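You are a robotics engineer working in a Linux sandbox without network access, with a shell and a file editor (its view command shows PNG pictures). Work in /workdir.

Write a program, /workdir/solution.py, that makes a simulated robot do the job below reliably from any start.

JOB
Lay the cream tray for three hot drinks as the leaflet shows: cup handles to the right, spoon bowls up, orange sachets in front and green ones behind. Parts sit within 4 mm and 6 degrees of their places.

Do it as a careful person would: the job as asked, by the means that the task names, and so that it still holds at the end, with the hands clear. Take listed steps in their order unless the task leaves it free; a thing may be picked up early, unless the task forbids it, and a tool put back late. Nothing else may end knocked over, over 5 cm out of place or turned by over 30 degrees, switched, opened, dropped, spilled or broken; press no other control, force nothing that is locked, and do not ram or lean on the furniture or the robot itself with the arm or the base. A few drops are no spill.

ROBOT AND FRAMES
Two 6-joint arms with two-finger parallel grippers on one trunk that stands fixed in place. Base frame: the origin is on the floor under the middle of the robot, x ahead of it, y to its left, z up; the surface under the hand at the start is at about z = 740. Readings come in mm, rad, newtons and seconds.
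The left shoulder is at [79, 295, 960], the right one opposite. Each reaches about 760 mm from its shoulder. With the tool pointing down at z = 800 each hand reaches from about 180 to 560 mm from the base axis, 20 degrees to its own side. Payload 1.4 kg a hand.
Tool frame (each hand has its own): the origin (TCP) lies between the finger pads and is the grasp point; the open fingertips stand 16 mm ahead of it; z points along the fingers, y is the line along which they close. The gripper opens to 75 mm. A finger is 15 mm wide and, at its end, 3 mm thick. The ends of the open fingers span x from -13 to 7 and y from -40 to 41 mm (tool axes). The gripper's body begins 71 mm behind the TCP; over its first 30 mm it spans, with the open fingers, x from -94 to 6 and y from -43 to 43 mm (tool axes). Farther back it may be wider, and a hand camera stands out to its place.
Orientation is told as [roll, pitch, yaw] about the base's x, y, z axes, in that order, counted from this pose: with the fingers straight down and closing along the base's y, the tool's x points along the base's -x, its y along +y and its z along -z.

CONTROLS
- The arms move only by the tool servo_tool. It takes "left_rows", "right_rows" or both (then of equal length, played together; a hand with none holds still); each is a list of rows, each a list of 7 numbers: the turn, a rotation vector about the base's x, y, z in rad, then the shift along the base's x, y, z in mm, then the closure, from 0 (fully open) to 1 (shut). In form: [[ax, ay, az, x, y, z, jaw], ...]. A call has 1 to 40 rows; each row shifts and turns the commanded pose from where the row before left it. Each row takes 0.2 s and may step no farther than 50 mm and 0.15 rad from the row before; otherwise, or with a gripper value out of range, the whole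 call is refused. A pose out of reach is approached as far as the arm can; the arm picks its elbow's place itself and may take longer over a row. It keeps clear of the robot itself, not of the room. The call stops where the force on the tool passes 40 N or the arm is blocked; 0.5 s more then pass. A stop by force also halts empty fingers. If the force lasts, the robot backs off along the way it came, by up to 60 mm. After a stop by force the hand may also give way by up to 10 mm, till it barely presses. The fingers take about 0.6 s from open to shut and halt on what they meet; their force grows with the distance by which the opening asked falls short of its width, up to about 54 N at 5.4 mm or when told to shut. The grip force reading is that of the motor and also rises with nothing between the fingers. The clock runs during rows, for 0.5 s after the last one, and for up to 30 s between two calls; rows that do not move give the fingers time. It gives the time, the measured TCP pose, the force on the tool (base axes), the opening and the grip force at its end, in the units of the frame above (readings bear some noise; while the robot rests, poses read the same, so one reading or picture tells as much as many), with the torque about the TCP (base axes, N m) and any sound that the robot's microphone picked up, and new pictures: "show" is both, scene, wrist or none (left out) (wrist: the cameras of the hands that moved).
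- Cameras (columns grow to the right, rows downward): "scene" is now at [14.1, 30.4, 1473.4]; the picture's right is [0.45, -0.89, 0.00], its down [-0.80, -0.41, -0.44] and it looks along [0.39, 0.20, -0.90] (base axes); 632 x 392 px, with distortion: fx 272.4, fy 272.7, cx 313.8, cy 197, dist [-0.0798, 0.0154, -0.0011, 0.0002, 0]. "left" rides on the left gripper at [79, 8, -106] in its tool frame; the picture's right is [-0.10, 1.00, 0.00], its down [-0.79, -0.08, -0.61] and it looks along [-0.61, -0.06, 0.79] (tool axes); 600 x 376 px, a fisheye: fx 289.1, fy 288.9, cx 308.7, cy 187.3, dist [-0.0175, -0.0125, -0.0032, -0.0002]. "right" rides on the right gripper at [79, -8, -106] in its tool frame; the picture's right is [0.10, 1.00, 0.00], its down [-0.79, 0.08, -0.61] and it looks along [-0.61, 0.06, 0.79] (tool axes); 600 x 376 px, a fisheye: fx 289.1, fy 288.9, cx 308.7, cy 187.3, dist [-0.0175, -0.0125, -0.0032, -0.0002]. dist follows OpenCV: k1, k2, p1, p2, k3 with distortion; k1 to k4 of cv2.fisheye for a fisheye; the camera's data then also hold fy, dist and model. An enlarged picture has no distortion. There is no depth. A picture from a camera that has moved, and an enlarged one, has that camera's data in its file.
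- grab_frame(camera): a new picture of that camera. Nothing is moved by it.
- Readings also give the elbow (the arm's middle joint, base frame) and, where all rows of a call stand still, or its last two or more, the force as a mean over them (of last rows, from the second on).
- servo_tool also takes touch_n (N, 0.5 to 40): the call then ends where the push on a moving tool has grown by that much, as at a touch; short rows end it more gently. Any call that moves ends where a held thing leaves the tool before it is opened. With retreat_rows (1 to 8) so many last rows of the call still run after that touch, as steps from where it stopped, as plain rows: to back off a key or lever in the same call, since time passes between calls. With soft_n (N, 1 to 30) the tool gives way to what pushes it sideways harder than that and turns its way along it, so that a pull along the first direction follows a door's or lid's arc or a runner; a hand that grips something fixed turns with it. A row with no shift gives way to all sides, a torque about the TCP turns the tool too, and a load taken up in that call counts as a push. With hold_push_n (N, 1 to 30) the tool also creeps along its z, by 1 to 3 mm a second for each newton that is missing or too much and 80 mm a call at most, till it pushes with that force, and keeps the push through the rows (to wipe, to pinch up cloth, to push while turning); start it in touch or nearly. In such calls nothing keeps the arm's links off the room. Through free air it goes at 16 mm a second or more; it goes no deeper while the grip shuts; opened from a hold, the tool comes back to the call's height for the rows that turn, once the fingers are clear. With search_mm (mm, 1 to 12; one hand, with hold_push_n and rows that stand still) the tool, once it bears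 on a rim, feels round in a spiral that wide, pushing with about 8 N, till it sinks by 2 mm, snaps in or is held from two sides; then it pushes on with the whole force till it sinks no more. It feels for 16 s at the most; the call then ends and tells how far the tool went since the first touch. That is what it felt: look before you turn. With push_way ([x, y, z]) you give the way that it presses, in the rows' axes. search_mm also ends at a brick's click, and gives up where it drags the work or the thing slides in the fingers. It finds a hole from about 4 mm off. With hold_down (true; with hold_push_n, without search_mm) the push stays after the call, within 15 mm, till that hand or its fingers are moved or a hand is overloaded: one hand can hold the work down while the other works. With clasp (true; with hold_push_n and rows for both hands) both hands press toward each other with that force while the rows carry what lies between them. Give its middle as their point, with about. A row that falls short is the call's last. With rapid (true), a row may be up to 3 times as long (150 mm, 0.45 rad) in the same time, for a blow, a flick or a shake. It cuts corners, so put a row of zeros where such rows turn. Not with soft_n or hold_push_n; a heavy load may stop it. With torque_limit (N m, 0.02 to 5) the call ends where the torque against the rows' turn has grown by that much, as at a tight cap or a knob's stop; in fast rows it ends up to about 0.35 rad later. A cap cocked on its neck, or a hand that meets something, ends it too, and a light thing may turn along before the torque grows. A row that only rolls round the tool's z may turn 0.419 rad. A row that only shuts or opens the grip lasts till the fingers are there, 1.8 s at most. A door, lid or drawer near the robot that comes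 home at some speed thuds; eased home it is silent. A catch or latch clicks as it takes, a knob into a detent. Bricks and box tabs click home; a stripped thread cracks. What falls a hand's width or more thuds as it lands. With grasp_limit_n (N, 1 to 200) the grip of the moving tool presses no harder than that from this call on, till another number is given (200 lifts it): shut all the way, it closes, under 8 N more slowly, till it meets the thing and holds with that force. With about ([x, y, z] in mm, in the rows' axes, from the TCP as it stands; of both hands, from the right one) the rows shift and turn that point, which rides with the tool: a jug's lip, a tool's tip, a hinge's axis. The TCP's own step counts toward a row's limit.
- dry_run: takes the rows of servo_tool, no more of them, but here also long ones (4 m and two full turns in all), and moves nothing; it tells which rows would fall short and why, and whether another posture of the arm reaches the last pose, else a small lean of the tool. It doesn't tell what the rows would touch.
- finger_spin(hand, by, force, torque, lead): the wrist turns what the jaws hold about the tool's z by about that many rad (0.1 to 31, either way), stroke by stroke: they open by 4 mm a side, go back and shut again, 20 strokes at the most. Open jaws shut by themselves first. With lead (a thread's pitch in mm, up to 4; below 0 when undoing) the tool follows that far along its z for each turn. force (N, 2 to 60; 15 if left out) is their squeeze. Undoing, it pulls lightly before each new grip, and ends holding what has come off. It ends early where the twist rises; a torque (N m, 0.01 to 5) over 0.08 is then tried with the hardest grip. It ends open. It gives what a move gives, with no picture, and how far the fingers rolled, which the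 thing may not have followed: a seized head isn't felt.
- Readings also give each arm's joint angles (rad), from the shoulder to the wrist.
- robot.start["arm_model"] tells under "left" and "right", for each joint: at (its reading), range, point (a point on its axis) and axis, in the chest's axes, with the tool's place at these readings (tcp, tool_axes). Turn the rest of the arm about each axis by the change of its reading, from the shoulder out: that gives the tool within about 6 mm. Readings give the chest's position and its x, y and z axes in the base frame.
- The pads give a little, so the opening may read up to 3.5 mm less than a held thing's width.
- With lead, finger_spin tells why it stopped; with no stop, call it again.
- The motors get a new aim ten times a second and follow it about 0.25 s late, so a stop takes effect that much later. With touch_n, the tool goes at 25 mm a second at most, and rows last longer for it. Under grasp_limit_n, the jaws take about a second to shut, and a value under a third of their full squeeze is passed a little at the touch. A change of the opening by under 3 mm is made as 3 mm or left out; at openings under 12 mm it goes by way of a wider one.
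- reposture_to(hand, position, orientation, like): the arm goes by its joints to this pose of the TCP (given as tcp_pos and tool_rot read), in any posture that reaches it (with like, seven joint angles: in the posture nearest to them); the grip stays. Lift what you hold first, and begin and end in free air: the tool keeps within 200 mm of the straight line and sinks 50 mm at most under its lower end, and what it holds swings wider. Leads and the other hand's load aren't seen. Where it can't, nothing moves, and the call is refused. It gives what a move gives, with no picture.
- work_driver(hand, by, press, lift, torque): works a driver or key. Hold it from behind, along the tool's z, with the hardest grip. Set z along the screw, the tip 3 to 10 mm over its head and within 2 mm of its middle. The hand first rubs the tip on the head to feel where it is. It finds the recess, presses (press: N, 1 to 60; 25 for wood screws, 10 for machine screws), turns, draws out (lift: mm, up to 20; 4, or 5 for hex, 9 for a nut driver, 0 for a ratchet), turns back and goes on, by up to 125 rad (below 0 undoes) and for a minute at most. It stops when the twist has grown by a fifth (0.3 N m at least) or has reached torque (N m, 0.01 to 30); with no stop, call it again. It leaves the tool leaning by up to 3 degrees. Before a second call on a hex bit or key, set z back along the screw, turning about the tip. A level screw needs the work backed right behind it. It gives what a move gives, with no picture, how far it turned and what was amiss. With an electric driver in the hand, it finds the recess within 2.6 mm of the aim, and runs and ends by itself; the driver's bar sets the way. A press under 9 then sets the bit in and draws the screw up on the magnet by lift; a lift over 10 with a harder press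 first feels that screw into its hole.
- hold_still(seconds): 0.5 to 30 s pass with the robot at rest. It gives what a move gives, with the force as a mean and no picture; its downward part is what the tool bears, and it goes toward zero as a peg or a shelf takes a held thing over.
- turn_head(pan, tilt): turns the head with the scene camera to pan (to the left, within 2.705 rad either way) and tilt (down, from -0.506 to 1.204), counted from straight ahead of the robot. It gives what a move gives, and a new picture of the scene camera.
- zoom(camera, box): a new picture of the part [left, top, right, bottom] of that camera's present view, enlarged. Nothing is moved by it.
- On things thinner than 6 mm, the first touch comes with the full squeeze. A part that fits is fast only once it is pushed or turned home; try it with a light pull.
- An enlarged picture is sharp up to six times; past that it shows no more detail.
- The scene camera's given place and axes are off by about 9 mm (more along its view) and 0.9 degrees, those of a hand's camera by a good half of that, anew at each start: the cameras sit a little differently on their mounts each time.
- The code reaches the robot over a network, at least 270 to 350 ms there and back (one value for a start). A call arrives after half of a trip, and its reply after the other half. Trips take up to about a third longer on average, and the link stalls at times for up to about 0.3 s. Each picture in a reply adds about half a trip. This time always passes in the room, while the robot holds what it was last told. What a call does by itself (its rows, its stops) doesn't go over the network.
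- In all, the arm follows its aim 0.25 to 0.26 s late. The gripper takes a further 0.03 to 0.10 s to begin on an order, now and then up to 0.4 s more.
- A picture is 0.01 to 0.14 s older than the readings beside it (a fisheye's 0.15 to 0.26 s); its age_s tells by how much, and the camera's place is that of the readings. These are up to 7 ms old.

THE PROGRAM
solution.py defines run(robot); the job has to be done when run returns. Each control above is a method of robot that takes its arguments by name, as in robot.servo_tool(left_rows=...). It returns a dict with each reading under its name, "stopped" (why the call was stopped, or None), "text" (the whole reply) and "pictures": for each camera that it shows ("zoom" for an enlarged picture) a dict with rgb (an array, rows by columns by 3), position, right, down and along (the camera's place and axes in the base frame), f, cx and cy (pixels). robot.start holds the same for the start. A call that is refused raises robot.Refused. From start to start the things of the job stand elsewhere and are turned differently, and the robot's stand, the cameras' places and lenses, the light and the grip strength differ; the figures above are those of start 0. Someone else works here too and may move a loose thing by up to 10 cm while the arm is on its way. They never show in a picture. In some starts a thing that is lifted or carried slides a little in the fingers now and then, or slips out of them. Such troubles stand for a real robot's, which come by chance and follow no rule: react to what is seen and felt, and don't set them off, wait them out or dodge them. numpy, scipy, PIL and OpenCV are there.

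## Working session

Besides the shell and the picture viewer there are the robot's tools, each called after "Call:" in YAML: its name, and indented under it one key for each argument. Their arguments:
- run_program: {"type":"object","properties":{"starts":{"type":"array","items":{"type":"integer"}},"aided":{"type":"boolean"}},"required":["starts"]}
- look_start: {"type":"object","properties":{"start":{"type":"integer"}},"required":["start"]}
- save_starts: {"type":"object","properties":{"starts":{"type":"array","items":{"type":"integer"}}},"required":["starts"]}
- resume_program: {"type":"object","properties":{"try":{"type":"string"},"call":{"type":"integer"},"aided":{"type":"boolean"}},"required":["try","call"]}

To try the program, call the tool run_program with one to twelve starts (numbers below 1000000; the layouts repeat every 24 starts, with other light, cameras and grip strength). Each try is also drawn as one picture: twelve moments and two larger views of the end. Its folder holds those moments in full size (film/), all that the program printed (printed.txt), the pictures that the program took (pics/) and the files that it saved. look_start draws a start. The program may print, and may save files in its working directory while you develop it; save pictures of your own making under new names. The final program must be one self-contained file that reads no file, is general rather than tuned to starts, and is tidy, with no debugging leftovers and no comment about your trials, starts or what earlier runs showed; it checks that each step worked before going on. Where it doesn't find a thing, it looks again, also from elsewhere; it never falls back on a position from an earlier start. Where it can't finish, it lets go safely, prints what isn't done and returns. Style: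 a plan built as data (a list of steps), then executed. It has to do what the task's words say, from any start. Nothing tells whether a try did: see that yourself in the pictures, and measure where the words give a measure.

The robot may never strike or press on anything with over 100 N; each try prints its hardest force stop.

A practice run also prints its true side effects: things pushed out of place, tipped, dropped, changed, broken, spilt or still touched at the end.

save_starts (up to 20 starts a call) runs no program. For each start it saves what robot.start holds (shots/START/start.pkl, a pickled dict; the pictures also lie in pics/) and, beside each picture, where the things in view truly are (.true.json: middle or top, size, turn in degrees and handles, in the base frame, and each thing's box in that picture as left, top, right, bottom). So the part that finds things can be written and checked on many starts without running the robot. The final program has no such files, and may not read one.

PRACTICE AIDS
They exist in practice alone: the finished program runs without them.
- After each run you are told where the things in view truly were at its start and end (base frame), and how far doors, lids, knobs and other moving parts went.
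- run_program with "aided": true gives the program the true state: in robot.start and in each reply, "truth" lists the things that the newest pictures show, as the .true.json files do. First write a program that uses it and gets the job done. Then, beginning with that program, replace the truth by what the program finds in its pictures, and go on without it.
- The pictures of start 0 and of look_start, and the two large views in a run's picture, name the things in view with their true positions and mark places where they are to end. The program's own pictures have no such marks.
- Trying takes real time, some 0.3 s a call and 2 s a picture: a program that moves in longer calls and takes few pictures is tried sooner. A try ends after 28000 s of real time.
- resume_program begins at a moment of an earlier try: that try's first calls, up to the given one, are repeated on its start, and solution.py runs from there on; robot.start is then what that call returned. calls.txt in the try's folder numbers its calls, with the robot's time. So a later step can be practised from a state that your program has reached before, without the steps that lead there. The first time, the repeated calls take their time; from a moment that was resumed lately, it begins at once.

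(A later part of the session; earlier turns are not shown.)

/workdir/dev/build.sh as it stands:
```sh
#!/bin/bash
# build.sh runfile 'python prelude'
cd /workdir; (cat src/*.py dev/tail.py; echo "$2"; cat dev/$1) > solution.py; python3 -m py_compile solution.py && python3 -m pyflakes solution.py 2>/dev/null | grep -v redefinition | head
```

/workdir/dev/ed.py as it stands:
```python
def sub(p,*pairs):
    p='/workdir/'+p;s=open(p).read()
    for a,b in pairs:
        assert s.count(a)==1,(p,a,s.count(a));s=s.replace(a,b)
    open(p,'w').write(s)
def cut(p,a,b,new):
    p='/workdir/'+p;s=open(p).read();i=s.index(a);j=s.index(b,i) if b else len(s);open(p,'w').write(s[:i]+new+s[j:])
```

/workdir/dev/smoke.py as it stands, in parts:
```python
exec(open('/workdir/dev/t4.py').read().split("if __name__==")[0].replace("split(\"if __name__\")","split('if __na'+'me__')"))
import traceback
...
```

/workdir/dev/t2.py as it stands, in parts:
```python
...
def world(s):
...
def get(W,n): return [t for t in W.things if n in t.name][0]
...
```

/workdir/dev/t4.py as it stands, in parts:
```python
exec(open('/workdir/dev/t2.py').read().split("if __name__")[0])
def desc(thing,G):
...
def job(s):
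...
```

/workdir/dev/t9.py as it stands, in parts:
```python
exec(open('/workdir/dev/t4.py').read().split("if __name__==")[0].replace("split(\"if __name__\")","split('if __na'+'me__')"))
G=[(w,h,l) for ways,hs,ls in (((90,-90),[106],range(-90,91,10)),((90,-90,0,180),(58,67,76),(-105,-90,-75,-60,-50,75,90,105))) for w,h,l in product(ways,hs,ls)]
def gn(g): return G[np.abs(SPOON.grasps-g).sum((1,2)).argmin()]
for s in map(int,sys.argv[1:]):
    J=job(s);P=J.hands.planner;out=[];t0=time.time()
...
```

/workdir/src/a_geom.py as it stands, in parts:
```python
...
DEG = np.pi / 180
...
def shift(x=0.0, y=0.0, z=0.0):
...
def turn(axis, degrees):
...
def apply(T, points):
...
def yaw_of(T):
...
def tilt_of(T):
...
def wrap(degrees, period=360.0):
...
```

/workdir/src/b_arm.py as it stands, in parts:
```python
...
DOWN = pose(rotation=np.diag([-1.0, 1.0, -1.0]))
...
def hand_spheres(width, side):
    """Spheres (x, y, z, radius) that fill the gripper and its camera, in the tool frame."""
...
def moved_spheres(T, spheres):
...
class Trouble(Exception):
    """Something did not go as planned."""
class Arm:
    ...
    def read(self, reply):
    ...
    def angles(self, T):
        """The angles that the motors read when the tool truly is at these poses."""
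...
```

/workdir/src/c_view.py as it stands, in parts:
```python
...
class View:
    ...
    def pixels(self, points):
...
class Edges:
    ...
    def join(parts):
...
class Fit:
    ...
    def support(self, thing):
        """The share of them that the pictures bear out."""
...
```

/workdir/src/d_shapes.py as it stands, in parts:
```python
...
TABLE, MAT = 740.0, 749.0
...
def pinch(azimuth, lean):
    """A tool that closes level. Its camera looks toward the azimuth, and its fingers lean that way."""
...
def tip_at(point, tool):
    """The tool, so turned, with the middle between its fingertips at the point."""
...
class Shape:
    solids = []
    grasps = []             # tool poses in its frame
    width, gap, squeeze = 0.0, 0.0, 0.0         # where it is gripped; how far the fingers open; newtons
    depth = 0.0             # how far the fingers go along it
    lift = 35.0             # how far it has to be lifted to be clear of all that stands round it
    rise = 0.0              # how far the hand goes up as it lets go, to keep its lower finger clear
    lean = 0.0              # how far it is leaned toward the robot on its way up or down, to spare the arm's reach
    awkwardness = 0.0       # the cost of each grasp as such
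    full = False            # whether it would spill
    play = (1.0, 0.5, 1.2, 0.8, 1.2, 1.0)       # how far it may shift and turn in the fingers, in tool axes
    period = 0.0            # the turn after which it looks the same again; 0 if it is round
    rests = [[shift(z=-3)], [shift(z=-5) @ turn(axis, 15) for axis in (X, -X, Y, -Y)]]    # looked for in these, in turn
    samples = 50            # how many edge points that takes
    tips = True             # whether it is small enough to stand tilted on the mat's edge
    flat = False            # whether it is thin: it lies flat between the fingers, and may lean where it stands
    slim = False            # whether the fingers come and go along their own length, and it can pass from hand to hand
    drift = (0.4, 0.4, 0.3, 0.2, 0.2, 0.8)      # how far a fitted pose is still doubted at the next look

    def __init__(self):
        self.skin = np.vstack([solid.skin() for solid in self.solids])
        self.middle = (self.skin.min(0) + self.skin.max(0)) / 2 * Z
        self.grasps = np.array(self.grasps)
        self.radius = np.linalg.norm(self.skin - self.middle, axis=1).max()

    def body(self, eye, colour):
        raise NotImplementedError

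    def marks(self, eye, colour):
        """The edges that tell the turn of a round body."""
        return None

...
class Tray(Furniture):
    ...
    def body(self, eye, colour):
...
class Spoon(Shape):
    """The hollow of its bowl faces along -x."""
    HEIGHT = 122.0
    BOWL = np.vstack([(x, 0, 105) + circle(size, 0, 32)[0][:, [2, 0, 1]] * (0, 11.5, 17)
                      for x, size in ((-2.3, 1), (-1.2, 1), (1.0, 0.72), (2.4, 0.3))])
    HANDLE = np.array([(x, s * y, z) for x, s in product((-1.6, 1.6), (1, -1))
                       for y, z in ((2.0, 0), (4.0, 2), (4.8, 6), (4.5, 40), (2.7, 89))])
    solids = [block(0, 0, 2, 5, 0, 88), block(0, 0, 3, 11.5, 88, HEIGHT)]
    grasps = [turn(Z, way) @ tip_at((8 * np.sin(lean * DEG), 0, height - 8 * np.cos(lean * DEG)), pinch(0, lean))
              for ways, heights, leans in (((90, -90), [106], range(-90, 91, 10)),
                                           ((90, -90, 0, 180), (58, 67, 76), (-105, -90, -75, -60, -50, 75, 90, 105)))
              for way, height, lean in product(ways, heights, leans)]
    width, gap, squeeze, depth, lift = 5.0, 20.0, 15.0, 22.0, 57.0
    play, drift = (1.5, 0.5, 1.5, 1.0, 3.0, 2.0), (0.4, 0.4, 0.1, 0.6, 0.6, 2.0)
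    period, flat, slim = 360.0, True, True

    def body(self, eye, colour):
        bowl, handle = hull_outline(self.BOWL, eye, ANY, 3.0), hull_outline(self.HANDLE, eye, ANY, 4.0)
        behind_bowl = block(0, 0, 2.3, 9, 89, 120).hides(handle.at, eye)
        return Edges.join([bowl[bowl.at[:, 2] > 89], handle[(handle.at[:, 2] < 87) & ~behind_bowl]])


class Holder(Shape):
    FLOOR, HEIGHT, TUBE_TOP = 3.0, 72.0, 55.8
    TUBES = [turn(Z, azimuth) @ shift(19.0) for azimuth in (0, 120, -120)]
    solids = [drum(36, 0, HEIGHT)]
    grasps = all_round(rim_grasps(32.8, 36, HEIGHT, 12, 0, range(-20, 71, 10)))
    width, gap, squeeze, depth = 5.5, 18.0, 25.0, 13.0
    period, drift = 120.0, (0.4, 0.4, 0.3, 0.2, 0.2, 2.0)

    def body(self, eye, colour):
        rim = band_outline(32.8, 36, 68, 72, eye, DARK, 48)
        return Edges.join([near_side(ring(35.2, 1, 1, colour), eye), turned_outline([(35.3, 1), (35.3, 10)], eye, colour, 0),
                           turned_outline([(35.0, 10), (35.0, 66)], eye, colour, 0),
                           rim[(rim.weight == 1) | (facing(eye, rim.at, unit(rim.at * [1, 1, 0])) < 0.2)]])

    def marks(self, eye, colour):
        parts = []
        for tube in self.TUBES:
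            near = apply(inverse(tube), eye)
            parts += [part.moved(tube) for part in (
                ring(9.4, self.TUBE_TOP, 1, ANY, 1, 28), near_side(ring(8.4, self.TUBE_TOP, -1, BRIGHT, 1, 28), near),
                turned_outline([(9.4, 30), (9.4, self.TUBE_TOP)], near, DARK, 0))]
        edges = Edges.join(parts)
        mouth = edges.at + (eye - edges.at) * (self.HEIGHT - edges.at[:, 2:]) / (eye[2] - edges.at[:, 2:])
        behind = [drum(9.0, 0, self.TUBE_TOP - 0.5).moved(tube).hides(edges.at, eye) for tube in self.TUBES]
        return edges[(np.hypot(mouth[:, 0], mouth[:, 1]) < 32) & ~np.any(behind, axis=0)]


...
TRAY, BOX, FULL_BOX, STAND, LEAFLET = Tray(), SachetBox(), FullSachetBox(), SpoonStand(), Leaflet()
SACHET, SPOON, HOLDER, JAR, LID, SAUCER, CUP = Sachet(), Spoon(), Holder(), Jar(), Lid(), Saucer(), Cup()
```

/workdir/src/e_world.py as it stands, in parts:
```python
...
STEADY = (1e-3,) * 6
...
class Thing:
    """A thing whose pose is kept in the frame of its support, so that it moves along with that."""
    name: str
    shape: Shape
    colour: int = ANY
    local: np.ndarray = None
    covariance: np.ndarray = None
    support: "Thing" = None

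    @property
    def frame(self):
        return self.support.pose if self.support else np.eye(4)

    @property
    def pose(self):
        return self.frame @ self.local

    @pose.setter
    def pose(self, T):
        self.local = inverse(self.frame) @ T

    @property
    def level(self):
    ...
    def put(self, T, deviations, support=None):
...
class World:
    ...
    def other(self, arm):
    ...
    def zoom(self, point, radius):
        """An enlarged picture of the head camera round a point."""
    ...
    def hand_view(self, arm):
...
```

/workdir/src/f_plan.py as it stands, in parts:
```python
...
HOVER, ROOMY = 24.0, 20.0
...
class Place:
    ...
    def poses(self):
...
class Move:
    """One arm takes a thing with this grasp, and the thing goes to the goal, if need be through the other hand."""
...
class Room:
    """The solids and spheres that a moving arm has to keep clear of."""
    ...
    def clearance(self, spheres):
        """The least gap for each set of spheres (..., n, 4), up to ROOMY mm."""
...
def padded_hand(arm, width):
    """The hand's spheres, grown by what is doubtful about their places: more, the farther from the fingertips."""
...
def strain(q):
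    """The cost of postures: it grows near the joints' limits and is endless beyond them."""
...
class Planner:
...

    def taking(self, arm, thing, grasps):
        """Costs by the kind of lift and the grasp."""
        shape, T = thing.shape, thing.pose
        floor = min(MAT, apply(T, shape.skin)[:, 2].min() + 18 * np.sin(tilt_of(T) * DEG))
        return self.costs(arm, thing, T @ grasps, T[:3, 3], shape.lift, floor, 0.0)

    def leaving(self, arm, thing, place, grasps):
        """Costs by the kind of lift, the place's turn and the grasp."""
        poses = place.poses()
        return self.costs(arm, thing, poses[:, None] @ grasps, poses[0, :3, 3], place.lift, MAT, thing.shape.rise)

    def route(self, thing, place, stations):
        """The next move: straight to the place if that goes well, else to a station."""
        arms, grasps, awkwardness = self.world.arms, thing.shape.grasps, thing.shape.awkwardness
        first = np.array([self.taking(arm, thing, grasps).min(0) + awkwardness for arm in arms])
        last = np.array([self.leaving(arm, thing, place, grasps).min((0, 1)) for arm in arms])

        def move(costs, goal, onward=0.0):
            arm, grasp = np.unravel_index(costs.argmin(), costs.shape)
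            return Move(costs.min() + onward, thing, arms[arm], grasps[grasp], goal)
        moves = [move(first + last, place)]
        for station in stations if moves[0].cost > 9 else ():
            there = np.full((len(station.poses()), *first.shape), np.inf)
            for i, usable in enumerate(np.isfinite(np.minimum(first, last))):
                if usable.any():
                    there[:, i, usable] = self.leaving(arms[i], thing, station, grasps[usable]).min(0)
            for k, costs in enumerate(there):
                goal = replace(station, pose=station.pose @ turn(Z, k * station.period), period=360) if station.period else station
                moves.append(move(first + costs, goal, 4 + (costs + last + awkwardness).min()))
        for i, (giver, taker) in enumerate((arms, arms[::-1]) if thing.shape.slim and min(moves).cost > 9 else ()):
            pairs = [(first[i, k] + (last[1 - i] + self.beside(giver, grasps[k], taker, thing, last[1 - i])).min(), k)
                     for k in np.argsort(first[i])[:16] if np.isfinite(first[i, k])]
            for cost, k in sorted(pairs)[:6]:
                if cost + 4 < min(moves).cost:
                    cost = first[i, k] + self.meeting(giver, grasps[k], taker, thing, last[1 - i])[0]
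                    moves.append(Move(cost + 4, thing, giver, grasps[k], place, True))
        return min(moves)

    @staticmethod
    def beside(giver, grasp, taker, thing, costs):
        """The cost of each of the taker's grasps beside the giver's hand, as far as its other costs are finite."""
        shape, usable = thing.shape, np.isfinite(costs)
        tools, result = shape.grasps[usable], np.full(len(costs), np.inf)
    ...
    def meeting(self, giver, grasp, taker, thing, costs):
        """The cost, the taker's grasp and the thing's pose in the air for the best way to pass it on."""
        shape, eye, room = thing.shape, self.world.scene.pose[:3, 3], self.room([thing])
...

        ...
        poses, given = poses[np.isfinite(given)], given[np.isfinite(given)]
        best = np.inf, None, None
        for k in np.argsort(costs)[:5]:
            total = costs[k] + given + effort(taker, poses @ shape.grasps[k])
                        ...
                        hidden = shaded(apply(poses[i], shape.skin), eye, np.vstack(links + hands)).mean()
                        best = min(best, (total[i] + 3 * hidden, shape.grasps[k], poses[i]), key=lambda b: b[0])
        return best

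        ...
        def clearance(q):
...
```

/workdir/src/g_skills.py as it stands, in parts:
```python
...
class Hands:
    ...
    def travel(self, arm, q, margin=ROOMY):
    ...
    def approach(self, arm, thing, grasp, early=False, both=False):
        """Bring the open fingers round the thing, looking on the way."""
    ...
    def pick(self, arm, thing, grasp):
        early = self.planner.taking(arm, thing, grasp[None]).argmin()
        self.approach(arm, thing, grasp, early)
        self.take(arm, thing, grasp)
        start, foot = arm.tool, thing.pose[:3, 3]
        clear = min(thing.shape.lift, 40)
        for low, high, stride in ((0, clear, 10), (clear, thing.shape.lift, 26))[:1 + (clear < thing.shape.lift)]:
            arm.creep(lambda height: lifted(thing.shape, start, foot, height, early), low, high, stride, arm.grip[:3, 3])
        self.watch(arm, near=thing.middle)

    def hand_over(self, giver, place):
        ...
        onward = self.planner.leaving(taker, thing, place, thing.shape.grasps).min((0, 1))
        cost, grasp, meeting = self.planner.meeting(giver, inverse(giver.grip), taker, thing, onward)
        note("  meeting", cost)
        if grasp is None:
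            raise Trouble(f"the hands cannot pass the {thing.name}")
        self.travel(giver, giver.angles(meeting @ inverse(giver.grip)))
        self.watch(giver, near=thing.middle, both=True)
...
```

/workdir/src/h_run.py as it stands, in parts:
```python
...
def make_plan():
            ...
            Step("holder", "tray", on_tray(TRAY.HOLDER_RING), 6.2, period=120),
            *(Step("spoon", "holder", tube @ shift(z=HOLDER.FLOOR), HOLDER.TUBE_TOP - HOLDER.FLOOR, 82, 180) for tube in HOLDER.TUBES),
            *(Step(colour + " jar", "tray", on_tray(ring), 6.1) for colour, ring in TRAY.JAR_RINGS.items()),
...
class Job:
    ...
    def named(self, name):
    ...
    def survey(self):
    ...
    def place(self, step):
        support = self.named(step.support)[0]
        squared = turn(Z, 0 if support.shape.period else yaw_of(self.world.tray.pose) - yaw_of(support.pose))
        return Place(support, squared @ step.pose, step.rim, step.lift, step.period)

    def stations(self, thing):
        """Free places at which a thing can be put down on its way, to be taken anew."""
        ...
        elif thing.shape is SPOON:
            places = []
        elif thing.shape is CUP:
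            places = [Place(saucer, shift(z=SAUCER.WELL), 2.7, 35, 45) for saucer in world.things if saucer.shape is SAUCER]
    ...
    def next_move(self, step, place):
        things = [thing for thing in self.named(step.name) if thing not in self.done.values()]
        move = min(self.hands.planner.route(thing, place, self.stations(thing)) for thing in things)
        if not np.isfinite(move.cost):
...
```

View /workdir/runs/021_start7/film.png

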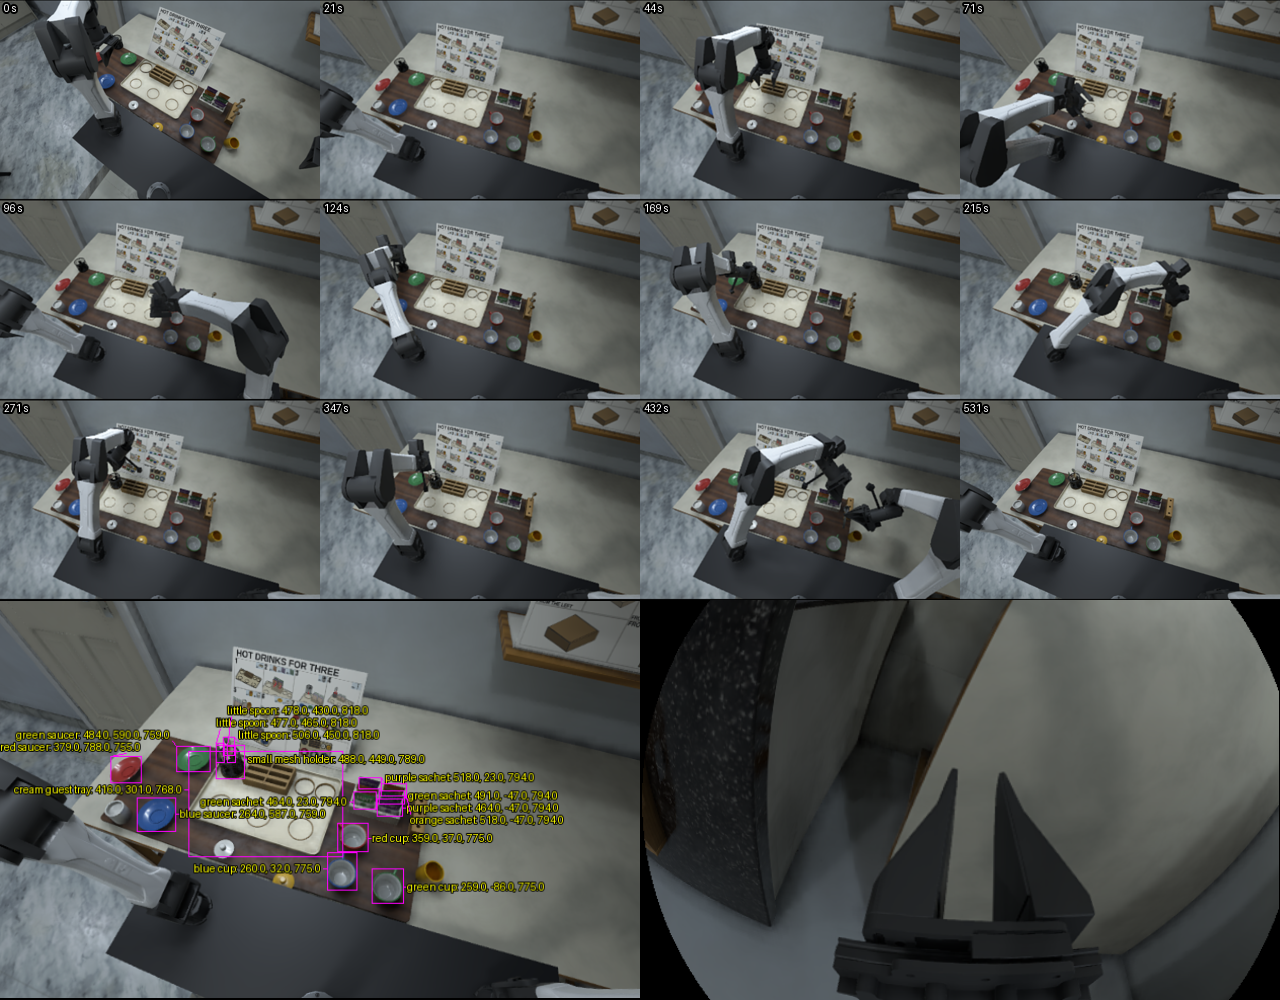

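```bash
cd /workdir; cat > dev/e.py <<'E'
from ed import *
sub('src/h_run.py',('''        squared = turn(Z, 0 if support.shape.period else yaw_of(self.world.tray.pose) - yaw_of(support.pose))
''','''        twist = yaw_of(self.world.tray.pose) - yaw_of(support.pose)
        squared = turn(Z, twist - wrap(twist, support.shape.period) if support.shape.period else twist)
'''))
E
cd dev; python3 e.py; cd ..; cat > dev/t10.py <<'E'
exec(open('/workdir/dev/t9.py').read().split("for s in map")[0].replace("split(\"if __name__==\")","split('if __na'+'me__==')"))
for s in map(int,sys.argv[1:]):
    J=job(s);P=J.hands.planner;plan=make_plan();L=J.arms[0];print('start',s,J.world.tray.pose[:2,3].round())
    for step in plan[:7]:
        pl=J.place(step);t=[t for t in J.named(step.name) if t not in J.done.values()][0];t.put(pl.poses()[0],STEADY,pl.support);J.done[step]=t
    sp=J.named('spoon')
    for k in range(3):
        for others in ([],[j for j in range(3) if j!=k]):
            old=[t.pose for t in sp]
            for j in others: sp[j].pose=J.place(plan[7+j]).poses()[0]
            c=P.leaving(L,sp[k],J.place(plan[7+k]),SPOON.grasps).min((0,1))
            print('  tube',k,'full' if others else 'empty',*[f'{G[i]}:{c[i]:.0f}'.replace(' ','') for i in np.argsort(c)[:7] if np.isfinite(c[i])])
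            for t,T in zip(sp,old): t.pose=T
    for k in range(3):
        c=P.taking(J.arms[1],sp[k],SPOON.grasps).min(0);print('  take',k,*[f'{G[i]}:{c[i]:.0f}'.replace(' ','') for i in np.argsort(c) if np.isfinite(c[i]) and G[i][1]<100][:8])
E
TRUE=1 python3 dev/t10.py 13 1 6 7
```

```text
start 13 [470. 120.]
  tube 0 empty (0,76,75):38 (180,76,75):38
  tube 0 full
  tube 1 empty (90,106,20):0 (-90,106,20):0 (-90,106,30):1 (90,106,30):1 (90,106,40):1 (-90,106,40):1 (-90,106,50):2
  tube 1 full (90,106,20):2 (-90,106,20):2 (-90,106,30):3 (90,106,30):3 (90,106,40):25 (-90,106,40):25 (-90,106,80):45
  tube 2 empty (90,106,20):0 (-90,106,20):0 (-90,106,30):1 (90,106,30):1 (90,106,40):1 (-90,106,40):1 (-90,106,50):2
  tube 2 full (90,106,20):2 (-90,106,20):2 (-90,106,30):3 (90,106,30):3 (90,106,40):25 (-90,106,40):25 (-90,106,80):45
  take 0
  take 1
  take 2
start 1 [466. 186.]
  tube 0 empty (0,76,75):38 (180,76,75):38
  tube 0 full
  tube 1 empty (90,106,20):0 (-90,106,20):0 (-90,106,30):1 (90,106,30):1 (90,106,40):1 (-90,106,40):1 (-90,106,50):2
  tube 1 full (90,106,20):2 (-90,106,20):2 (-90,106,30):3 (90,106,30):3 (90,106,40):25 (-90,106,40):25 (-90,106,80):45
  tube 2 empty (90,106,20):0 (-90,106,20):0 (-90,106,30):1 (90,106,30):1 (90,106,40):1 (-90,106,40):1 (-90,106,50):2
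  tube 2 full (90,106,20):2 (-90,106,20):2 (-90,106,30):3 (90,106,30):3 (90,106,40):25 (-90,106,40):25 (-90,106,80):45
  take 0 (-90,76,-50):2 (-90,67,-50):15
  take 1
  take 2
start 6 [420. 170.]
  tube 0 empty (0,76,75):39 (180,76,75):39
  tube 0 full
  tube 1 empty (90,106,10):0 (-90,106,10):0 (-90,106,20):0 (90,106,20):0 (90,106,30):1 (-90,106,30):1 (90,106,40):1
  tube 1 full (90,106,20):2 (-90,106,20):2 (-90,106,30):3 (90,106,30):3 (90,106,10):4 (-90,106,10):4 (90,106,40):25
  tube 2 empty (90,106,10):0 (-90,106,10):0 (-90,106,20):0 (90,106,20):0 (90,106,30):1 (-90,106,30):1 (90,106,40):1
  tube 2 full (90,106,20):2 (-90,106,20):2 (-90,106,30):3 (90,106,30):3 (90,106,10):4 (-90,106,10):4 (90,106,40):25
  take 0 (-90,76,-50):2 (-90,67,-50):2 (-90,58,-50):3 (-90,67,-60):4 (-90,76,-60):4 (-90,58,-60):6
  take 1 (-90,67,-50):2 (-90,76,-50):2 (-90,58,-50):2
  take 2
start 7 [416. 301.]
  tube 0 empty (90,106,-20):0 (-90,106,-20):0 (-90,106,-30):1 (90,106,-30):1 (90,106,30):1 (-90,106,30):1 (90,106,40):1
  tube 0 full (90,106,30):4 (-90,106,30):4 (-90,106,20):5 (90,106,20):5 (90,106,-20):18 (-90,106,-20):18 (-90,106,-10):23
  tube 1 empty (90,106,20):0 (-90,106,20):0 (-90,106,10):1 (90,106,10):1 (90,106,30):1 (-90,106,30):1 (90,106,40):1
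  tube 1 full (90,106,20):2 (-90,106,20):2 (-90,106,30):3 (90,106,30):3 (90,106,10):5 (-90,106,10):5 (90,106,40):25
  tube 2 empty (90,106,20):0 (-90,106,20):0 (-90,106,10):0 (90,106,10):0 (90,106,30):1 (-90,106,30):1 (90,106,40):1
  tube 2 full (90,106,20):2 (-90,106,20):2 (-90,106,30):3 (90,106,30):3 (90,106,10):4 (-90,106,10):4 (90,106,40):25
  take 0 (-90,67,-50):2 (-90,76,-50):2 (-90,58,-50):3 (-90,76,-60):4 (-90,67,-60):4 (-90,58,-60):6
  take 1 (-90,67,-50):2 (-90,76,-50):2 (-90,58,-50):3 (-90,76,-60):4 (-90,67,-60):4 (-90,58,-60):7
  take 2 (-90,76,-50):2 (-90,67,-50):2 (-90,58,-50):3 (-90,67,-60):4 (-90,76,-60):4 (-90,58,-60):7
```

```bash
cd /workdir; cat > dev/t11.py <<'E'
exec(open('/workdir/dev/t9.py').read().split("for s in map")[0].replace("split(\"if __name__==\")","split('if __na'+'me__==')"))
SPOON.lean=7;SPOON.lift=50
for s in map(int,sys.argv[1:]):
    J=job(s);P=J.hands.planner;plan=make_plan();L=J.arms[0]
    for step in plan[:7]:
        pl=J.place(step);t=[t for t in J.named(step.name) if t not in J.done.values()][0];t.put(pl.poses()[0],STEADY,pl.support);J.done[step]=t
    sp=J.named('spoon');print('start',s,sp[0].pose[:2,3].round())
    GG=list(product(range(-180,180,15),(60,72),(-75,-60,-50,-40,50,60,75,90)))
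    gs=np.array([turn(Z, way) @ tip_at((8 * np.sin(lean * DEG), 0, height - 8 * np.cos(lean * DEG)), pinch(0, lean)) for way,height,lean in GG])
    for k in range(3):
        c=P.taking(J.arms[1],sp[k],gs).min(0);o=[]
        for l in (-75,-60,-50,-40,50,60,75,90):
            w=sorted({g[0] for g,x in zip(GG,c) if g[2]==l and x<14})
            if w: o.append(f'{l}:{w}'.replace(' ',''))
        print('  take',k,*o)
        sp[k].pose=J.place(plan[7+k]).poses()[0]
E
TRUE=1 python3 dev/t11.py 13 1 6 14 22 12
```

```text
start 13 [ 492. -313.]
  take 0 -60:[-120,-105] -50:[-120,-105,-90,90,105,120] -40:[-120,-105,-90,90,105,120] 50:[-75,-60,-45,-30,-15,0,15,30,45,60,75] 60:[-45,0,15,30,45,60,75]
  take 1 -60:[-120] -50:[-120,105,120] -40:[-120,-105,-90,90,105,120] 50:[-75,-60,-45,-30,-15,0,15,30,45,60,75] 60:[-75,-30,0,15,30,45,60,75]
  take 2 -50:[105,120] -40:[-120,-105,105,120] 50:[-75,-60,-45,-30,-15,0,15,30,45,60,75] 60:[-75,-60,-45,-30,-15,0,15,30,45,60,75]
start 1 [ 488. -246.]
  take 0 -60:[-105] -50:[-105,-90,105,120] -40:[-105,-90,-75,90,105,120] 50:[-75,-60,-45,-30,-15,0,15,30,45,60,75,90] 60:[-45,0,15,30,45,60,75]
  take 1 -50:[-105,-90,105,120] -40:[-105,-90,105,120] 50:[-75,-60,-45,-30,-15,0,15,30,45,60,75,90] 60:[-30,0,15,30,45,60]
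  take 2 -50:[-105,105,120] -40:[-105,-90,105,120] 50:[-75,-60,-45,-30,-15,0,15,30,45,60,75,90] 60:[-60,-45,-30,-15,0,15,30,45]
start 6 [ 443. -263.]
  take 0 -60:[-90] -50:[-120,-105,-90,-75,90,105,120,135] -40:[-120,-105,-90,-75,90,105,120,135] 50:[-75,-60,-45,-30,-15,0,15,30,45,60,75,90] 60:[-45,0,15,30,75]
  take 1 -60:[-120,-105,-90] -50:[-120,-105,-90,105,120] -40:[-120,-105,-90,-75,90,105,120] 50:[-75,-60,-45,-30,-15,0,15,30,45,60,75,90] 60:[-30,0,15,30,60,75]
  take 2 -60:[-105] -50:[-120,-105,-90,105,120] -40:[-120,-105,-90,90,105,120] 50:[-75,-60,-45,-30,-15,0,15,30,45,60,75,90] 60:[-60,-45,-30,-15,0,15,30,45,60,75]
start 14 [ 492. -292.]
  take 0 -50:[90,105,120] -40:[-120,-105,-90,90,105,120] 50:[-75,-60,-45,-30,-15,0,15,30,45,60,75] 60:[-45,0,15,30,45,60,75]
  take 1 -50:[105,120] -40:[-120,-105,-90,90,105,120] 50:[-75,-60,-45,-30,-15,0,15,30,45,60,75] 60:[-75,-30,0,15,30,45,60,75]
  take 2 -50:[-105,105,120] -40:[-120,-105,105,120] 50:[-75,-60,-45,-30,-15,0,15,30,45,60,75] 60:[-60,-45,-30,-15,0,15,60,75]
start 22 [ 492. -299.]
  take 0 -60:[-120,-105] -50:[-120,-105,-90,90,105,120] -40:[-120,-105,-90,90,105,120] 50:[-75,-60,-45,-30,-15,0,15,30,45,60,75] 60:[-45,0,15,30,45,60,75]
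  take 1 -60:[-120,-105] -50:[-120,-105,105,120] -40:[-120,-105,-90,90,105,120] 50:[-75,-60,-45,-30,-15,0,15,30,45,60,75] 60:[-75,-30,0,15,30,45,60,75]
  take 2 -60:[-120,-105] -50:[-120,-105,105,120] -40:[-120,-105,105,120] 50:[-75,-60,-45,-30,-15,0,15,30,45,60,75] 60:[-75,-60,-45,-30,-15,0,15,30,45,60,75]
start 12 [ 493. -263.]
  take 0 -50:[105,120] -40:[-120,-105,-90,-75,90,105,120] 50:[-75,-60,-45,-30,-15,0,15,30,45,60,75,90] 60:[-45,15,30,45]
  take 1 -50:[-120,-105,-90,105,120] -40:[-120,-105,-90,105,120] 50:[-75,-60,-45,-30,-15,0,15,30,45,60,75,90] 60:[-75,-30,0,15,30,75]
  take 2 -60:[-105] -50:[-105,105,120] -40:[-105,105,120] 50:[-75,-60,-45,-30,-15,0,15,30,45,60,75] 60:[-60,-45,-30,-15,0,15,60,75]
```

```bash
cd /workdir; cat > /tmp/v.py <<'E'
exec(open('/workdir/dev/t9.py').read().split("for s in map")[0].replace("split(\"if __name__==\")","split('if __na'+'me__==')"))
J=job(13);L,R=J.arms;P=J.hands.planner
def g(way,h,lean): return turn(Z, way) @ tip_at((8 * np.sin(lean * DEG), 0, h - 8 * np.cos(lean * DEG)), pinch(0, lean))
ls=range(-60,71,10)
for w,h,l in ((90,58,-40),(90,58,-50),(90,67,-50),(90,58,-60),(90,58,-75),(90,58,75),(90,58,90),(0,58,50),(0,58,60),(0,58,75),(90,58,50),(90,58,60)):
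    room=Room([],moved_spheres(g(w,h,l),padded_hand(R,14)),-np.inf)
    print((w,h,l))
    for way in (90,-90): print('   ',way,*[f'{x}:{room.clearance(moved_spheres(np.array([g(way,106,x),g(way,106,x)@shift(z=-30)]),padded_hand(L,14))).min():.0f}' for x in ls])
plan=make_plan();SPOON.gap=14;SPOON.lean=7
for s in (13,6,7):
    J=job(s);P=J.hands.planner;L=J.arms[0]
    for step in plan[:7]:
        pl=J.place(step);t=[t for t in J.named(step.name) if t not in J.done.values()][0];t.put(pl.poses()[0],STEADY,pl.support);J.done[step]=t
    sp=J.named('spoon')
    for k in range(3):
        for others in ([],[(k+1)%3],[(k+2)%3],[j for j in range(3) if j!=k]):
            old=[t.pose for t in sp]
            for j in others: sp[j].pose=J.place(plan[7+j]).poses()[0]
            c=P.leaving(L,sp[k],J.place(plan[7+k]),np.array([g(90,106,x) for x in ls])).min((0,1))
            print(s,'tube',k,others,*[f'{x}:{y:.0f}' for x,y in zip(ls,c) if y<60])
            for t,T in zip(sp,old): t.pose=T
E
TRUE=1 python3 /tmp/v.py
```

```text
(90, 58, -40)
    90 -60:-57 -50:-57 -40:-46 -30:-39 -20:-24 -10:-33 0:-34 10:-45 20:-39 30:-40 40:-30 50:-23 60:-7 70:10
    -90 -60:16 -50:17 -40:4 -30:-6 -20:-8 -10:-12 0:-18 10:-34 20:-34 30:-45 40:-39 50:-40 60:-41 70:-46
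(90, 58, -50)
    90 -60:-51 -50:-53 -40:-33 -30:-26 -20:-38 -10:-42 0:-47 10:-40 20:-35 30:-29 40:-16 50:1 60:18 70:20
    -90 -60:20 -50:20 -40:20 -30:8 -20:-5 -10:-11 0:-12 10:-18 20:-29 30:-37 40:-44 50:-46 60:-42 70:-46
(90, 67, -50)
    90 -60:-54 -50:-44 -40:-42 -30:-32 -20:-43 -10:-43 0:-53 10:-39 20:-40 30:-29 40:-16 50:1 60:15 70:15
    -90 -60:15 -50:15 -40:16 -30:1 -20:-14 -10:-19 0:-21 10:-26 20:-34 30:-37 40:-50 50:-47 60:-44 70:-44
(90, 58, -60)
    90 -60:-46 -50:-34 -40:-34 -30:-36 -20:-49 -10:-46 0:-39 10:-36 20:-24 30:-8 40:9 50:20 60:20 70:20
    -90 -60:20 -50:20 -40:20 -30:20 -20:13 -10:-3 0:-14 10:-14 20:-19 30:-24 40:-41 50:-40 60:-51 70:-44
(90, 58, -75)
    90 -60:-43 -50:-42 -40:-50 -30:-49 -20:-31 -10:-39 0:-19 10:-5 20:12 30:20 40:20 50:20 60:20 70:20
    -90 -60:20 -50:20 -40:20 -30:20 -20:20 -10:20 0:8 10:-11 20:-23 30:-21 40:-27 50:-31 60:-39 70:-42
(90, 58, 75)
    90 -60:9 -50:8 -40:7 -30:7 -20:7 -10:8 0:8 10:9 20:-2 30:-22 40:-35 50:-35 60:-40 70:-47
    -90 -60:-56 -50:-58 -40:-45 -30:-40 -20:-27 -10:-22 0:-21 10:-13 20:-4 30:6 40:7 50:8 60:9 70:8
(90, 58, 90)
    90 -60:17 -50:18 -40:18 -30:18 -20:17 -10:17 0:17 10:17 20:12 30:-2 40:-14 50:-37 60:-47 70:-42
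    -90 -60:-47 -50:-46 -40:-33 -30:-25 -20:-21 -10:-16 0:-4 10:8 20:17 30:18 40:18 50:18 60:17 70:17
(0, 58, 50)
    90 -60:-12 -50:-11 -40:-14 -30:-22 -20:-25 -10:-24 0:-30 10:-29 20:-31 30:-25 40:-23 50:-23 60:-21 70:-22
    -90 -60:-12 -50:-11 -40:-14 -30:-22 -20:-25 -10:-24 0:-30 10:-29 20:-31 30:-25 40:-23 50:-23 60:-21 70:-22
(0, 58, 60)
    90 -60:-6 -50:-10 -40:-13 -30:-16 -20:-22 -10:-18 0:-19 10:-23 20:-18 30:-22 40:-19 50:-22 60:-17 70:-16
    -90 -60:-6 -50:-10 -40:-13 -30:-16 -20:-22 -10:-18 0:-19 10:-23 20:-18 30:-22 40:-19 50:-22 60:-17 70:-16
(0, 58, 75)
    90 -60:2 -50:2 -40:3 -30:1 -20:-1 -10:-0 0:-1 10:0 20:-0 30:-1 40:-1 50:0 60:1 70:4
    -90 -60:2 -50:2 -40:3 -30:1 -20:-1 -10:-0 0:-1 10:0 20:-0 30:-1 40:-1 50:0 60:1 70:4
(90, 58, 50)
    90 -60:-4 -50:-3 -40:-4 -30:-5 -20:-5 -10:-13 0:-20 10:-21 20:-25 30:-26 40:-35 50:-42 60:-50 70:-57
    -90 -60:-44 -50:-35 -40:-42 -30:-53 -20:-55 -10:-42 0:-38 10:-28 20:-22 30:-21 40:-20 50:-17 60:-10 70:-5
(90, 58, 60)
    90 -60:-1 -50:-1 -40:-1 -30:-2 -20:-2 -10:-2 0:-6 10:-14 20:-22 30:-23 40:-30 50:-34 60:-42 70:-48
    -90 -60:-39 -50:-43 -40:-62 -30:-54 -20:-39 -10:-39 0:-23 10:-20 20:-21 30:-17 40:-11 50:-2 60:-1 70:-1
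13 tube 0 [] -20:5 -10:4 0:4 10:5 20:5 30:6
13 tube 0 [1] -20:9 -10:8 0:7 10:5 20:5 30:8
13 tube 0 [2] -20:5 -10:4 0:4 10:6 20:5 30:6
13 tube 0 [1, 2] -20:9 -10:8 0:7 10:7 20:5 30:8
13 tube 1 [] 10:1 20:0 30:1 40:1 50:2 60:3 70:4
13 tube 1 [2] 10:1 20:0 30:3 40:9 50:26 60:14 70:15
13 tube 1 [0] 10:2 20:1 30:1 40:1 50:2 60:3 70:4
13 tube 1 [0, 2] 10:2 20:1 30:3 40:9 50:26 60:14 70:15
13 tube 2 [] 10:1 20:0 30:1 40:1 50:2 60:3 70:4
13 tube 2 [0] 10:2 20:1 30:1 40:1 50:2 60:3 70:4
13 tube 2 [1] 10:1 20:0 30:3 40:9 50:26 60:14 70:15
13 tube 2 [0, 1] 10:2 20:1 30:3 40:9 50:26 60:14 70:15
6 tube 0 [] -40:3 -30:2 -20:1 -10:0 0:0 10:0 20:1 30:2 40:4
6 tube 0 [1] -40:3 -30:2 -20:1 -10:0 0:0 10:1 20:1 30:2 40:4
6 tube 0 [2] -40:11 -30:3 -20:2 -10:1 0:0 10:0 20:1 30:3 40:6
6 tube 0 [1, 2] -40:11 -30:13 -20:4 -10:4 0:3 10:2 20:1 30:4 40:12
6 tube 1 [] 0:1 10:0 20:0 30:1 40:1 50:2 60:3 70:4
6 tube 1 [2] 0:1 10:0 20:0 30:3 40:9 50:26 60:14 70:16
6 tube 1 [0] 0:4 10:2 20:1 30:1 40:1 50:2 60:3 70:4
6 tube 1 [0, 2] 0:4 10:2 20:1 30:3 40:9 50:26 60:14 70:16
6 tube 2 [] 0:1 10:0 20:0 30:1 40:1 50:2 60:3 70:4
6 tube 2 [0] 0:4 10:2 20:1 30:1 40:1 50:2 60:3 70:4
6 tube 2 [1] 0:1 10:0 20:0 30:3 40:9 50:26 60:14 70:16
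6 tube 2 [0, 1] 0:4 10:2 20:1 30:3 40:9 50:26 60:14 70:16
7 tube 0 [] -40:1 -30:1 -20:0 -10:0 0:1 10:2 20:0 30:1 40:1 50:2
7 tube 0 [1] -40:1 -30:1 -20:0 -10:0 0:1 10:3 20:1 30:1 40:1 50:2
7 tube 0 [2] -40:9 -30:11 -20:4 -10:4 0:2 10:2 20:0 30:3 40:9 50:26
7 tube 0 [1, 2] -40:9 -30:11 -20:4 -10:4 0:4 10:3 20:1 30:3 40:9 50:26
7 tube 1 [] 0:4 10:0 20:0 30:1 40:1 50:2 60:3 70:4
7 tube 1 [2] 0:4 10:0 20:0 30:3 40:9 50:26 60:14 70:16
7 tube 1 [0] 0:7 10:2 20:1 30:1 40:1 50:2 60:3 70:4
7 tube 1 [0, 2] 0:7 10:2 20:1 30:3 40:9 50:26 60:14 70:16
7 tube 2 [] 0:2 10:0 20:0 30:1 40:1 50:2 60:4 70:5
7 tube 2 [0] 0:5 10:2 20:1 30:1 40:1 50:2 60:4 70:5
7 tube 2 [1] 0:2 10:0 20:0 30:3 40:9 50:26 60:14 70:17
7 tube 2 [0, 1] 0:5 10:2 20:1 30:3 40:9 50:26 60:14 70:17
```

```bash
cd /workdir; cat > dev/e.py <<'E'
from ed import *
cut('src/d_shapes.py','''    grasps = [turn(Z, way) @ tip_at((8 * np.sin''','    def body(self, eye, colour):\n        bowl, handle','''    width, gap, squeeze, depth, lift, lean = 5.0, 16.0, 15.0, 22.0, 52.0, 7.0
    play, drift = (1.5, 0.5, 1.5, 1.0, 3.0, 2.0), (0.4, 0.4, 0.1, 0.6, 0.6, 2.0)
    period, flat, slim, twists = 360.0, True, True, (0, 15, -15, 30, -30)

    def __init__(self):
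        def grasps(ways, heights, leans):
            return [turn(Z, way) @ tip_at((8 * np.sin(lean * DEG), 0, height - 8 * np.cos(lean * DEG)), pinch(0, lean))
                    for way, height, lean in product(ways, heights, leans)]
        hand = hand_spheres(3.2, 0)
        on_handle = grasps((90, -90, 0, 180), (58, 66, 74), (-105, -90, -75, -60, -50, -40, 75, 90, 105))
        self.grasps = grasps((90, -90), [106], range(-90, 91, 10)) + [
            grasp for grasp in on_handle if (cdist(self.BOWL, apply(grasp, hand[:, :3])) - hand[:, 3]).min() > 3]
        super().__init__()

    def turnable(self, grasps):
        return (np.abs(grasps[:, 0, 1]) > 0.9) & (grasps[:, 2, 3] < 88)

''')
sub('src/d_shapes.py',('''    drift = (0.4, 0.4, 0.3, 0.2, 0.2, 0.8) ''','''    twists = (0,)           # the angles by which the closing fingers can turn it where it stands
    drift = (0.4, 0.4, 0.3, 0.2, 0.2, 0.8) '''),
('''    def marks(self, eye, colour):
        """The edges that tell''','''    def turnable(self, grasps):
        """Which of these grasps can twist it."""
        return np.zeros(len(grasps), bool)

    def marks(self, eye, colour):
        """The edges that tell'''))
sub('src/e_world.py',('''    support: "Thing" = None

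''','''    support: "Thing" = None

    @property
    def lift(self):
        """How far it has to be lifted to be clear of all that stands round it."""
        return max(self.shape.lift, self.support.shape.wall if self.support else 0)

'''))
sub('src/d_shapes.py',('''    rise = 0.0              # how''','''    wall = 0.0              # how far a thing that stands in it has to be lifted at least
    rise = 0.0              # how'''),('''    width, gap, squeeze, depth = 5.5, 18.0, 25.0, 13.0
''','''    width, gap, squeeze, depth, wall = 5.5, 18.0, 25.0, 13.0, 82.0
'''))
cut('src/f_plan.py','    def taking(self','    def leaving(self','''    def taking(self, arm, thing, grasps):
        """Costs by the kind of lift, the twist and the grasp."""
        shape, T = thing.shape, thing.pose
        floor = min(MAT, apply(T, shape.skin)[:, 2].min() + 18 * np.sin(tilt_of(T) * DEG))
        twists = np.array(shape.twists[:None if tilt_of(T) < 8 else 1])[:, None]
        tools = T @ np.array([turn(Z, twist) for twist in twists])[:, None] @ grasps
        twisting = np.where(shape.turnable(grasps) | (twists == 0), (twists / 20) ** 2, np.inf)
        return self.costs(arm, thing, tools, T[:3, 3], thing.lift, floor, 0.0) + twisting

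''')
cut('src/f_plan.py','    def route(self','    @staticmethod\n    def beside','''    def route(self, thing, place, stations):
        """The next move: straight to the place if that goes well, else to a station or through the other hand."""
        arms, grasps, awkwardness = self.world.arms, thing.shape.grasps, thing.shape.awkwardness
        first = np.array([self.taking(arm, thing, grasps).min((0, 1)) + awkwardness for arm in arms])
        last = np.array([self.leaving(arm, thing, place, grasps).min((0, 1)) for arm in arms])
        goals, ends = [place], [last]
        for station in stations if (first + last).min() > 9 else ():
            there = np.full((len(station.poses()), *first.shape), np.inf)
            for i, usable in enumerate(np.isfinite(np.minimum(first, last)) | thing.shape.slim):
                if usable.any():
                    there[:, i, usable] = self.leaving(arms[i], thing, station, grasps[usable]).min(0)
            for k, costs in enumerate(there):
                turned = replace(station, pose=station.pose @ turn(Z, k * station.period), period=360)
                goals.append(turned if station.period else station)
                ends.append(costs + 4 + (costs + last + awkwardness).min())
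        ends = np.array(ends)
        goal, i, k = np.unravel_index((first + ends).argmin(), ends.shape)
        best = Move((first + ends).min(), thing, arms[i], grasps[k], goals[goal])
        for i, (giver, taker) in enumerate((arms, arms[::-1]) if thing.shape.slim and best.cost > 9 else ()):
            onward = ends[:, 1 - i].min(0)
            pairs = [(first[i, k] + (onward + self.beside(giver, grasps[k], taker, thing, onward)).min(), k)
                     for k in np.argsort(first[i])[:16] if np.isfinite(first[i, k])]
            for cost, k in sorted(pairs)[:6]:
                if cost + 4 < best.cost:
                    cost, j, _ = self.meeting(giver, grasps[k], taker, thing, onward)
                    best = min(best, Move(first[i, k] + cost + 4, thing, giver, grasps[k], goals[ends[:, 1 - i, j].argmin()], True))
        return best

''')
sub('src/f_plan.py',('''the taker's grasp and the thing's''','''the number of the taker's grasp and the thing's'''),('''        best = np.inf, None, None
''','''        best = np.inf, 0, None
'''),('''(total[i] + 3 * hidden, shape.grasps[k], poses[i])''','''(total[i] + 3 * hidden, k, poses[i])'''))
sub('src/g_skills.py',('''        early = self.planner.taking(arm, thing, grasp[None]).argmin()
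        self.approach(arm, thing, grasp, early)
''','''        costs = self.planner.taking(arm, thing, grasp[None])[..., 0]
        early, chosen = np.unravel_index(costs.argmin(), costs.shape)
        twist, lift = turn(Z, thing.shape.twists[chosen]), thing.lift
        self.approach(arm, thing, twist @ grasp, early)
        thing.pose = thing.pose @ twist
'''),('''        clear = min(thing.shape.lift, 40)
        for low, high, stride in ((0, clear, 10), (clear, thing.shape.lift, 26))[:1 + (clear < thing.shape.lift)]:
''','''        clear = min(lift, 55 if thing.shape.slim else 40)
        for low, high, stride in ((0, clear, 10), (clear, lift, 26))[:1 + (clear < lift)]:
'''),('''        cost, grasp, meeting = self''','''        cost, chosen, meeting = self'''),('''        if grasp is None:
            raise Trouble(f"the hands cannot pass the {thing.name}")
''','''        if not np.isfinite(cost):
            raise Trouble(f"the hands cannot pass the {thing.name}")
        grasp = thing.shape.grasps[chosen]
'''))
sub('src/h_run.py',('''            places = []
''','''            return [replace(place, period=30)]
'''),('def stations(self, thing):','def stations(self, thing, place):'),('self.stations(thing))','self.stations(thing, place))'),
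('HOLDER.FLOOR, 82, 180) for','HOLDER.FLOOR, HOLDER.wall, 360) for'))
E
cd dev; python3 e.py; cd ..; cat > dev/t9.py <<'E'
exec(open('/workdir/dev/t4.py').read().split("if __name__==")[0].replace("split(\"if __name__\")","split('if __na'+'me__')"))
def gn(g):
    az=np.degrees(np.arctan2(-g[0,1],g[1,1]));T=turn(Z,-az)@g;l=np.degrees(np.arctan2(T[0,2],-T[2,2]));return f'({az:.0f},{apply(g,7.5*Z)[2]:.0f},{l:.0f})'
for s in map(int,sys.argv[1:]):
    J=job(s);P=J.hands.planner;out=[];t0=time.time();plan=make_plan()
    plan[7:10]=[plan[7+int(c)] for c in os.environ.get('O','012')]
    for step in plan[:10]:
        pl=J.place(step);t=[t for t in J.named(step.name) if t not in J.done.values()][0]
        if step.name=='spoon':
          o=''
          for _ in range(3):
            try: m=J.next_move(step,pl)
            except Trouble: o+='FAIL';break
            t=m.thing;o+=f' {m.cost:.0f}{m.arm.name[0]}{gn(m.grasp)}'
            if m.passed:
                tk=J.world.other(m.arm);on=P.leaving(tk,t,m.goal,SPOON.grasps).min((0,1));c,j,T=P.meeting(m.arm,m.grasp,tk,t,on)
                o+=f'>{gn(SPOON.grasps[j])}'
            t.put(m.goal.poses()[0],STEADY,pl.support)
            if m.goal is pl: break
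          out.append(o)
        t.put(pl.poses()[0],STEADY,pl.support);J.done[step]=t
    print(s,round(time.time()-t0),' |'.join(out),flush=True)
E
dev/all.sh t9.py
```

```text
0 6  11l(-90,106,50) 3l(-90,106,0) | 6l(-90,106,60) | 19r(-90,66,-50)>(90,106,-40) 3l(90,106,10)
1 9  21l(-90,106,70) 7l(-90,106,10) | 15r(-90,66,-40)>(-90,106,70) | 22r(90,58,-40)>(90,106,80) 2l(90,106,20)
2 5  11l(-90,106,60) 1l(-90,106,10) | 8l(-90,106,60) | 21r(-90,74,-50)>(90,106,-40) 2l(90,106,20)
3 8  11l(-90,106,60) 1l(-90,106,10) | 8l(-90,106,60) | 18r(-90,66,-50)>(90,106,-40) 2l(90,106,20)
4 12  24r(90,58,-40)>(-90,106,-50) 7l(-90,106,-10) | 13r(-90,58,-50)>(-90,106,60) | 21r(90,66,-40)>(90,106,70) 2l(90,106,20)
5 5  10l(-90,106,50) 2l(-90,106,10) | 6l(-90,106,60) | 18r(-90,66,-50)>(90,106,-40) 3l(90,106,10)
6 8  13l(-90,106,70) 1l(-90,106,10) | 12l(-90,106,70) | 21r(90,58,-40)>(90,106,80) 2l(90,106,20)
7 3  10l(-90,106,40) 3l(-90,106,0) | 4l(-90,106,50) | 17l(-90,106,50) 4l(90,106,10)
8 7  13l(-90,106,70) 0l(-90,106,10) | 15r(-90,66,-40)>(-90,106,70) | 21r(90,58,-40)>(90,106,80) 2l(90,106,20)
9 7  11l(-90,106,60) 1l(-90,106,10) | 8l(-90,106,60) | 18r(-90,58,-50)>(90,106,-40) 2l(90,106,20)
10 10  24r(90,58,-40)>(-90,106,-50) 7l(-90,106,-10) | 15r(-90,66,-40)>(-90,106,70) | 22r(90,58,-40)>(90,106,80) 2l(90,106,20)
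11 8  13l(-90,106,70) 1l(-90,106,10) | 12l(-90,106,70) | 21r(90,58,-40)>(90,106,80) 2l(90,106,20)
12 11  24r(90,58,-40)>(-90,106,-50) 7l(-90,106,-10) | 13r(-90,58,-50)>(-90,106,60) | 21r(90,66,-40)>(90,106,70) 2l(90,106,20)
13 9  25r(-90,66,-40)>(-90,106,70) 5l(-90,106,20) | 16r(-90,66,-40)>(-90,106,70) | 21r(90,58,-40)>(90,106,80) 2l(90,106,20)
14 9  23r(-90,66,-50)>(-90,106,60) 6l(-90,106,20) | 15r(-90,66,-40)>(-90,106,70) | 21r(90,58,-40)>(90,106,80) 2l(90,106,20)
15 4  11l(-90,106,50) 3l(-90,106,0) | 6l(-90,106,60) | 23r(90,66,-40)>(90,106,70) 2l(90,106,20)
16 6  11l(-90,106,60) 1l(-90,106,10) | 9l(-90,106,70) | 17r(-90,66,-50)>(90,106,-40) 2l(90,106,20)
17 4  11l(-90,106,50) 3l(-90,106,0) | 6l(-90,106,60) | 23r(90,66,-40)>(90,106,70) 2l(90,106,20)
18 9  16r(-90,58,-40)>(90,106,-50) | 15r(-90,66,-40)>(-90,106,70) | 21r(90,58,-40)>(90,106,80) 2l(90,106,20)
19 4  22r(90,74,-50)>(-90,106,-40) | 7l(-90,106,60) | 22r(-90,58,-50)>(90,106,-40) 5l(90,106,20)
20 8  13l(-90,106,70) 1l(-90,106,10) | 12l(-90,106,70) | 21r(90,58,-40)>(90,106,80) 2l(90,106,20)
21 6  11l(-90,106,50) 3l(-90,106,0) | 6l(-90,106,60) | 19r(-90,66,-50)>(90,106,-40) 3l(90,106,10)
22 9  22r(-90,66,-50)>(-90,106,60) 6l(-90,106,20) | 13r(-90,58,-50)>(-90,106,60) |FAIL
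23 10  21r(90,58,-40)>(-90,106,-50) 4l(-90,106,-20) | 12r(-90,58,-50)>(-90,106,60) | 22r(90,58,-40)>(90,106,80) 2l(90,106,20)
```

```bash
cd /workdir; cat > dev/x_leaf.py <<'E'

def run(robot):
    global note
    note = lambda *a: None
    job = Job(robot); job.survey(); W, H = job.world, job.hands; L, R = job.arms
    leaf = job.named("leaflet")[0]; S = leaf.pose @ LEAFLET.SHEET
    for k, (y, z) in enumerate(((-135, 215), (-55, 55), (135, 55), (-195, 255))):
        point = apply(S, (0, y, z)); best = None
        for heading, lean, d in product(range(-50, 31, 10), range(0, 80, 10), range(160, 330, 15)):
            tool = turn(Z, heading) @ turn(Y, -lean) @ DOWN
            camera = tool @ L.mount; sight = camera[:3, :3] @ [0, -np.sin(12 * DEG), np.cos(12 * DEG)]
            T = pose(point - d * sight - camera[:3, 3]) @ tool; c = d / max(sight @ S[:3, 0], .01)
            if (best is None or c < best[0]) and np.isfinite(strain(L.angles(T))) and H.planner.room([]).clearance(moved_spheres(T, padded_hand(L, L.width))) >= ROOMY: best = c, T
        H.travel(L, L.angles(best[1])); v = W.hand_view(L); c = v.pixels(point); print(best[0], c)
        robot.zoom(camera="left", box=[float(x) for x in (c[0] - 50, c[1] - 50, c[0] + 50, c[1] + 50)])
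E
dev/build.sh x_leaf.py
```

```text
(no output)
```

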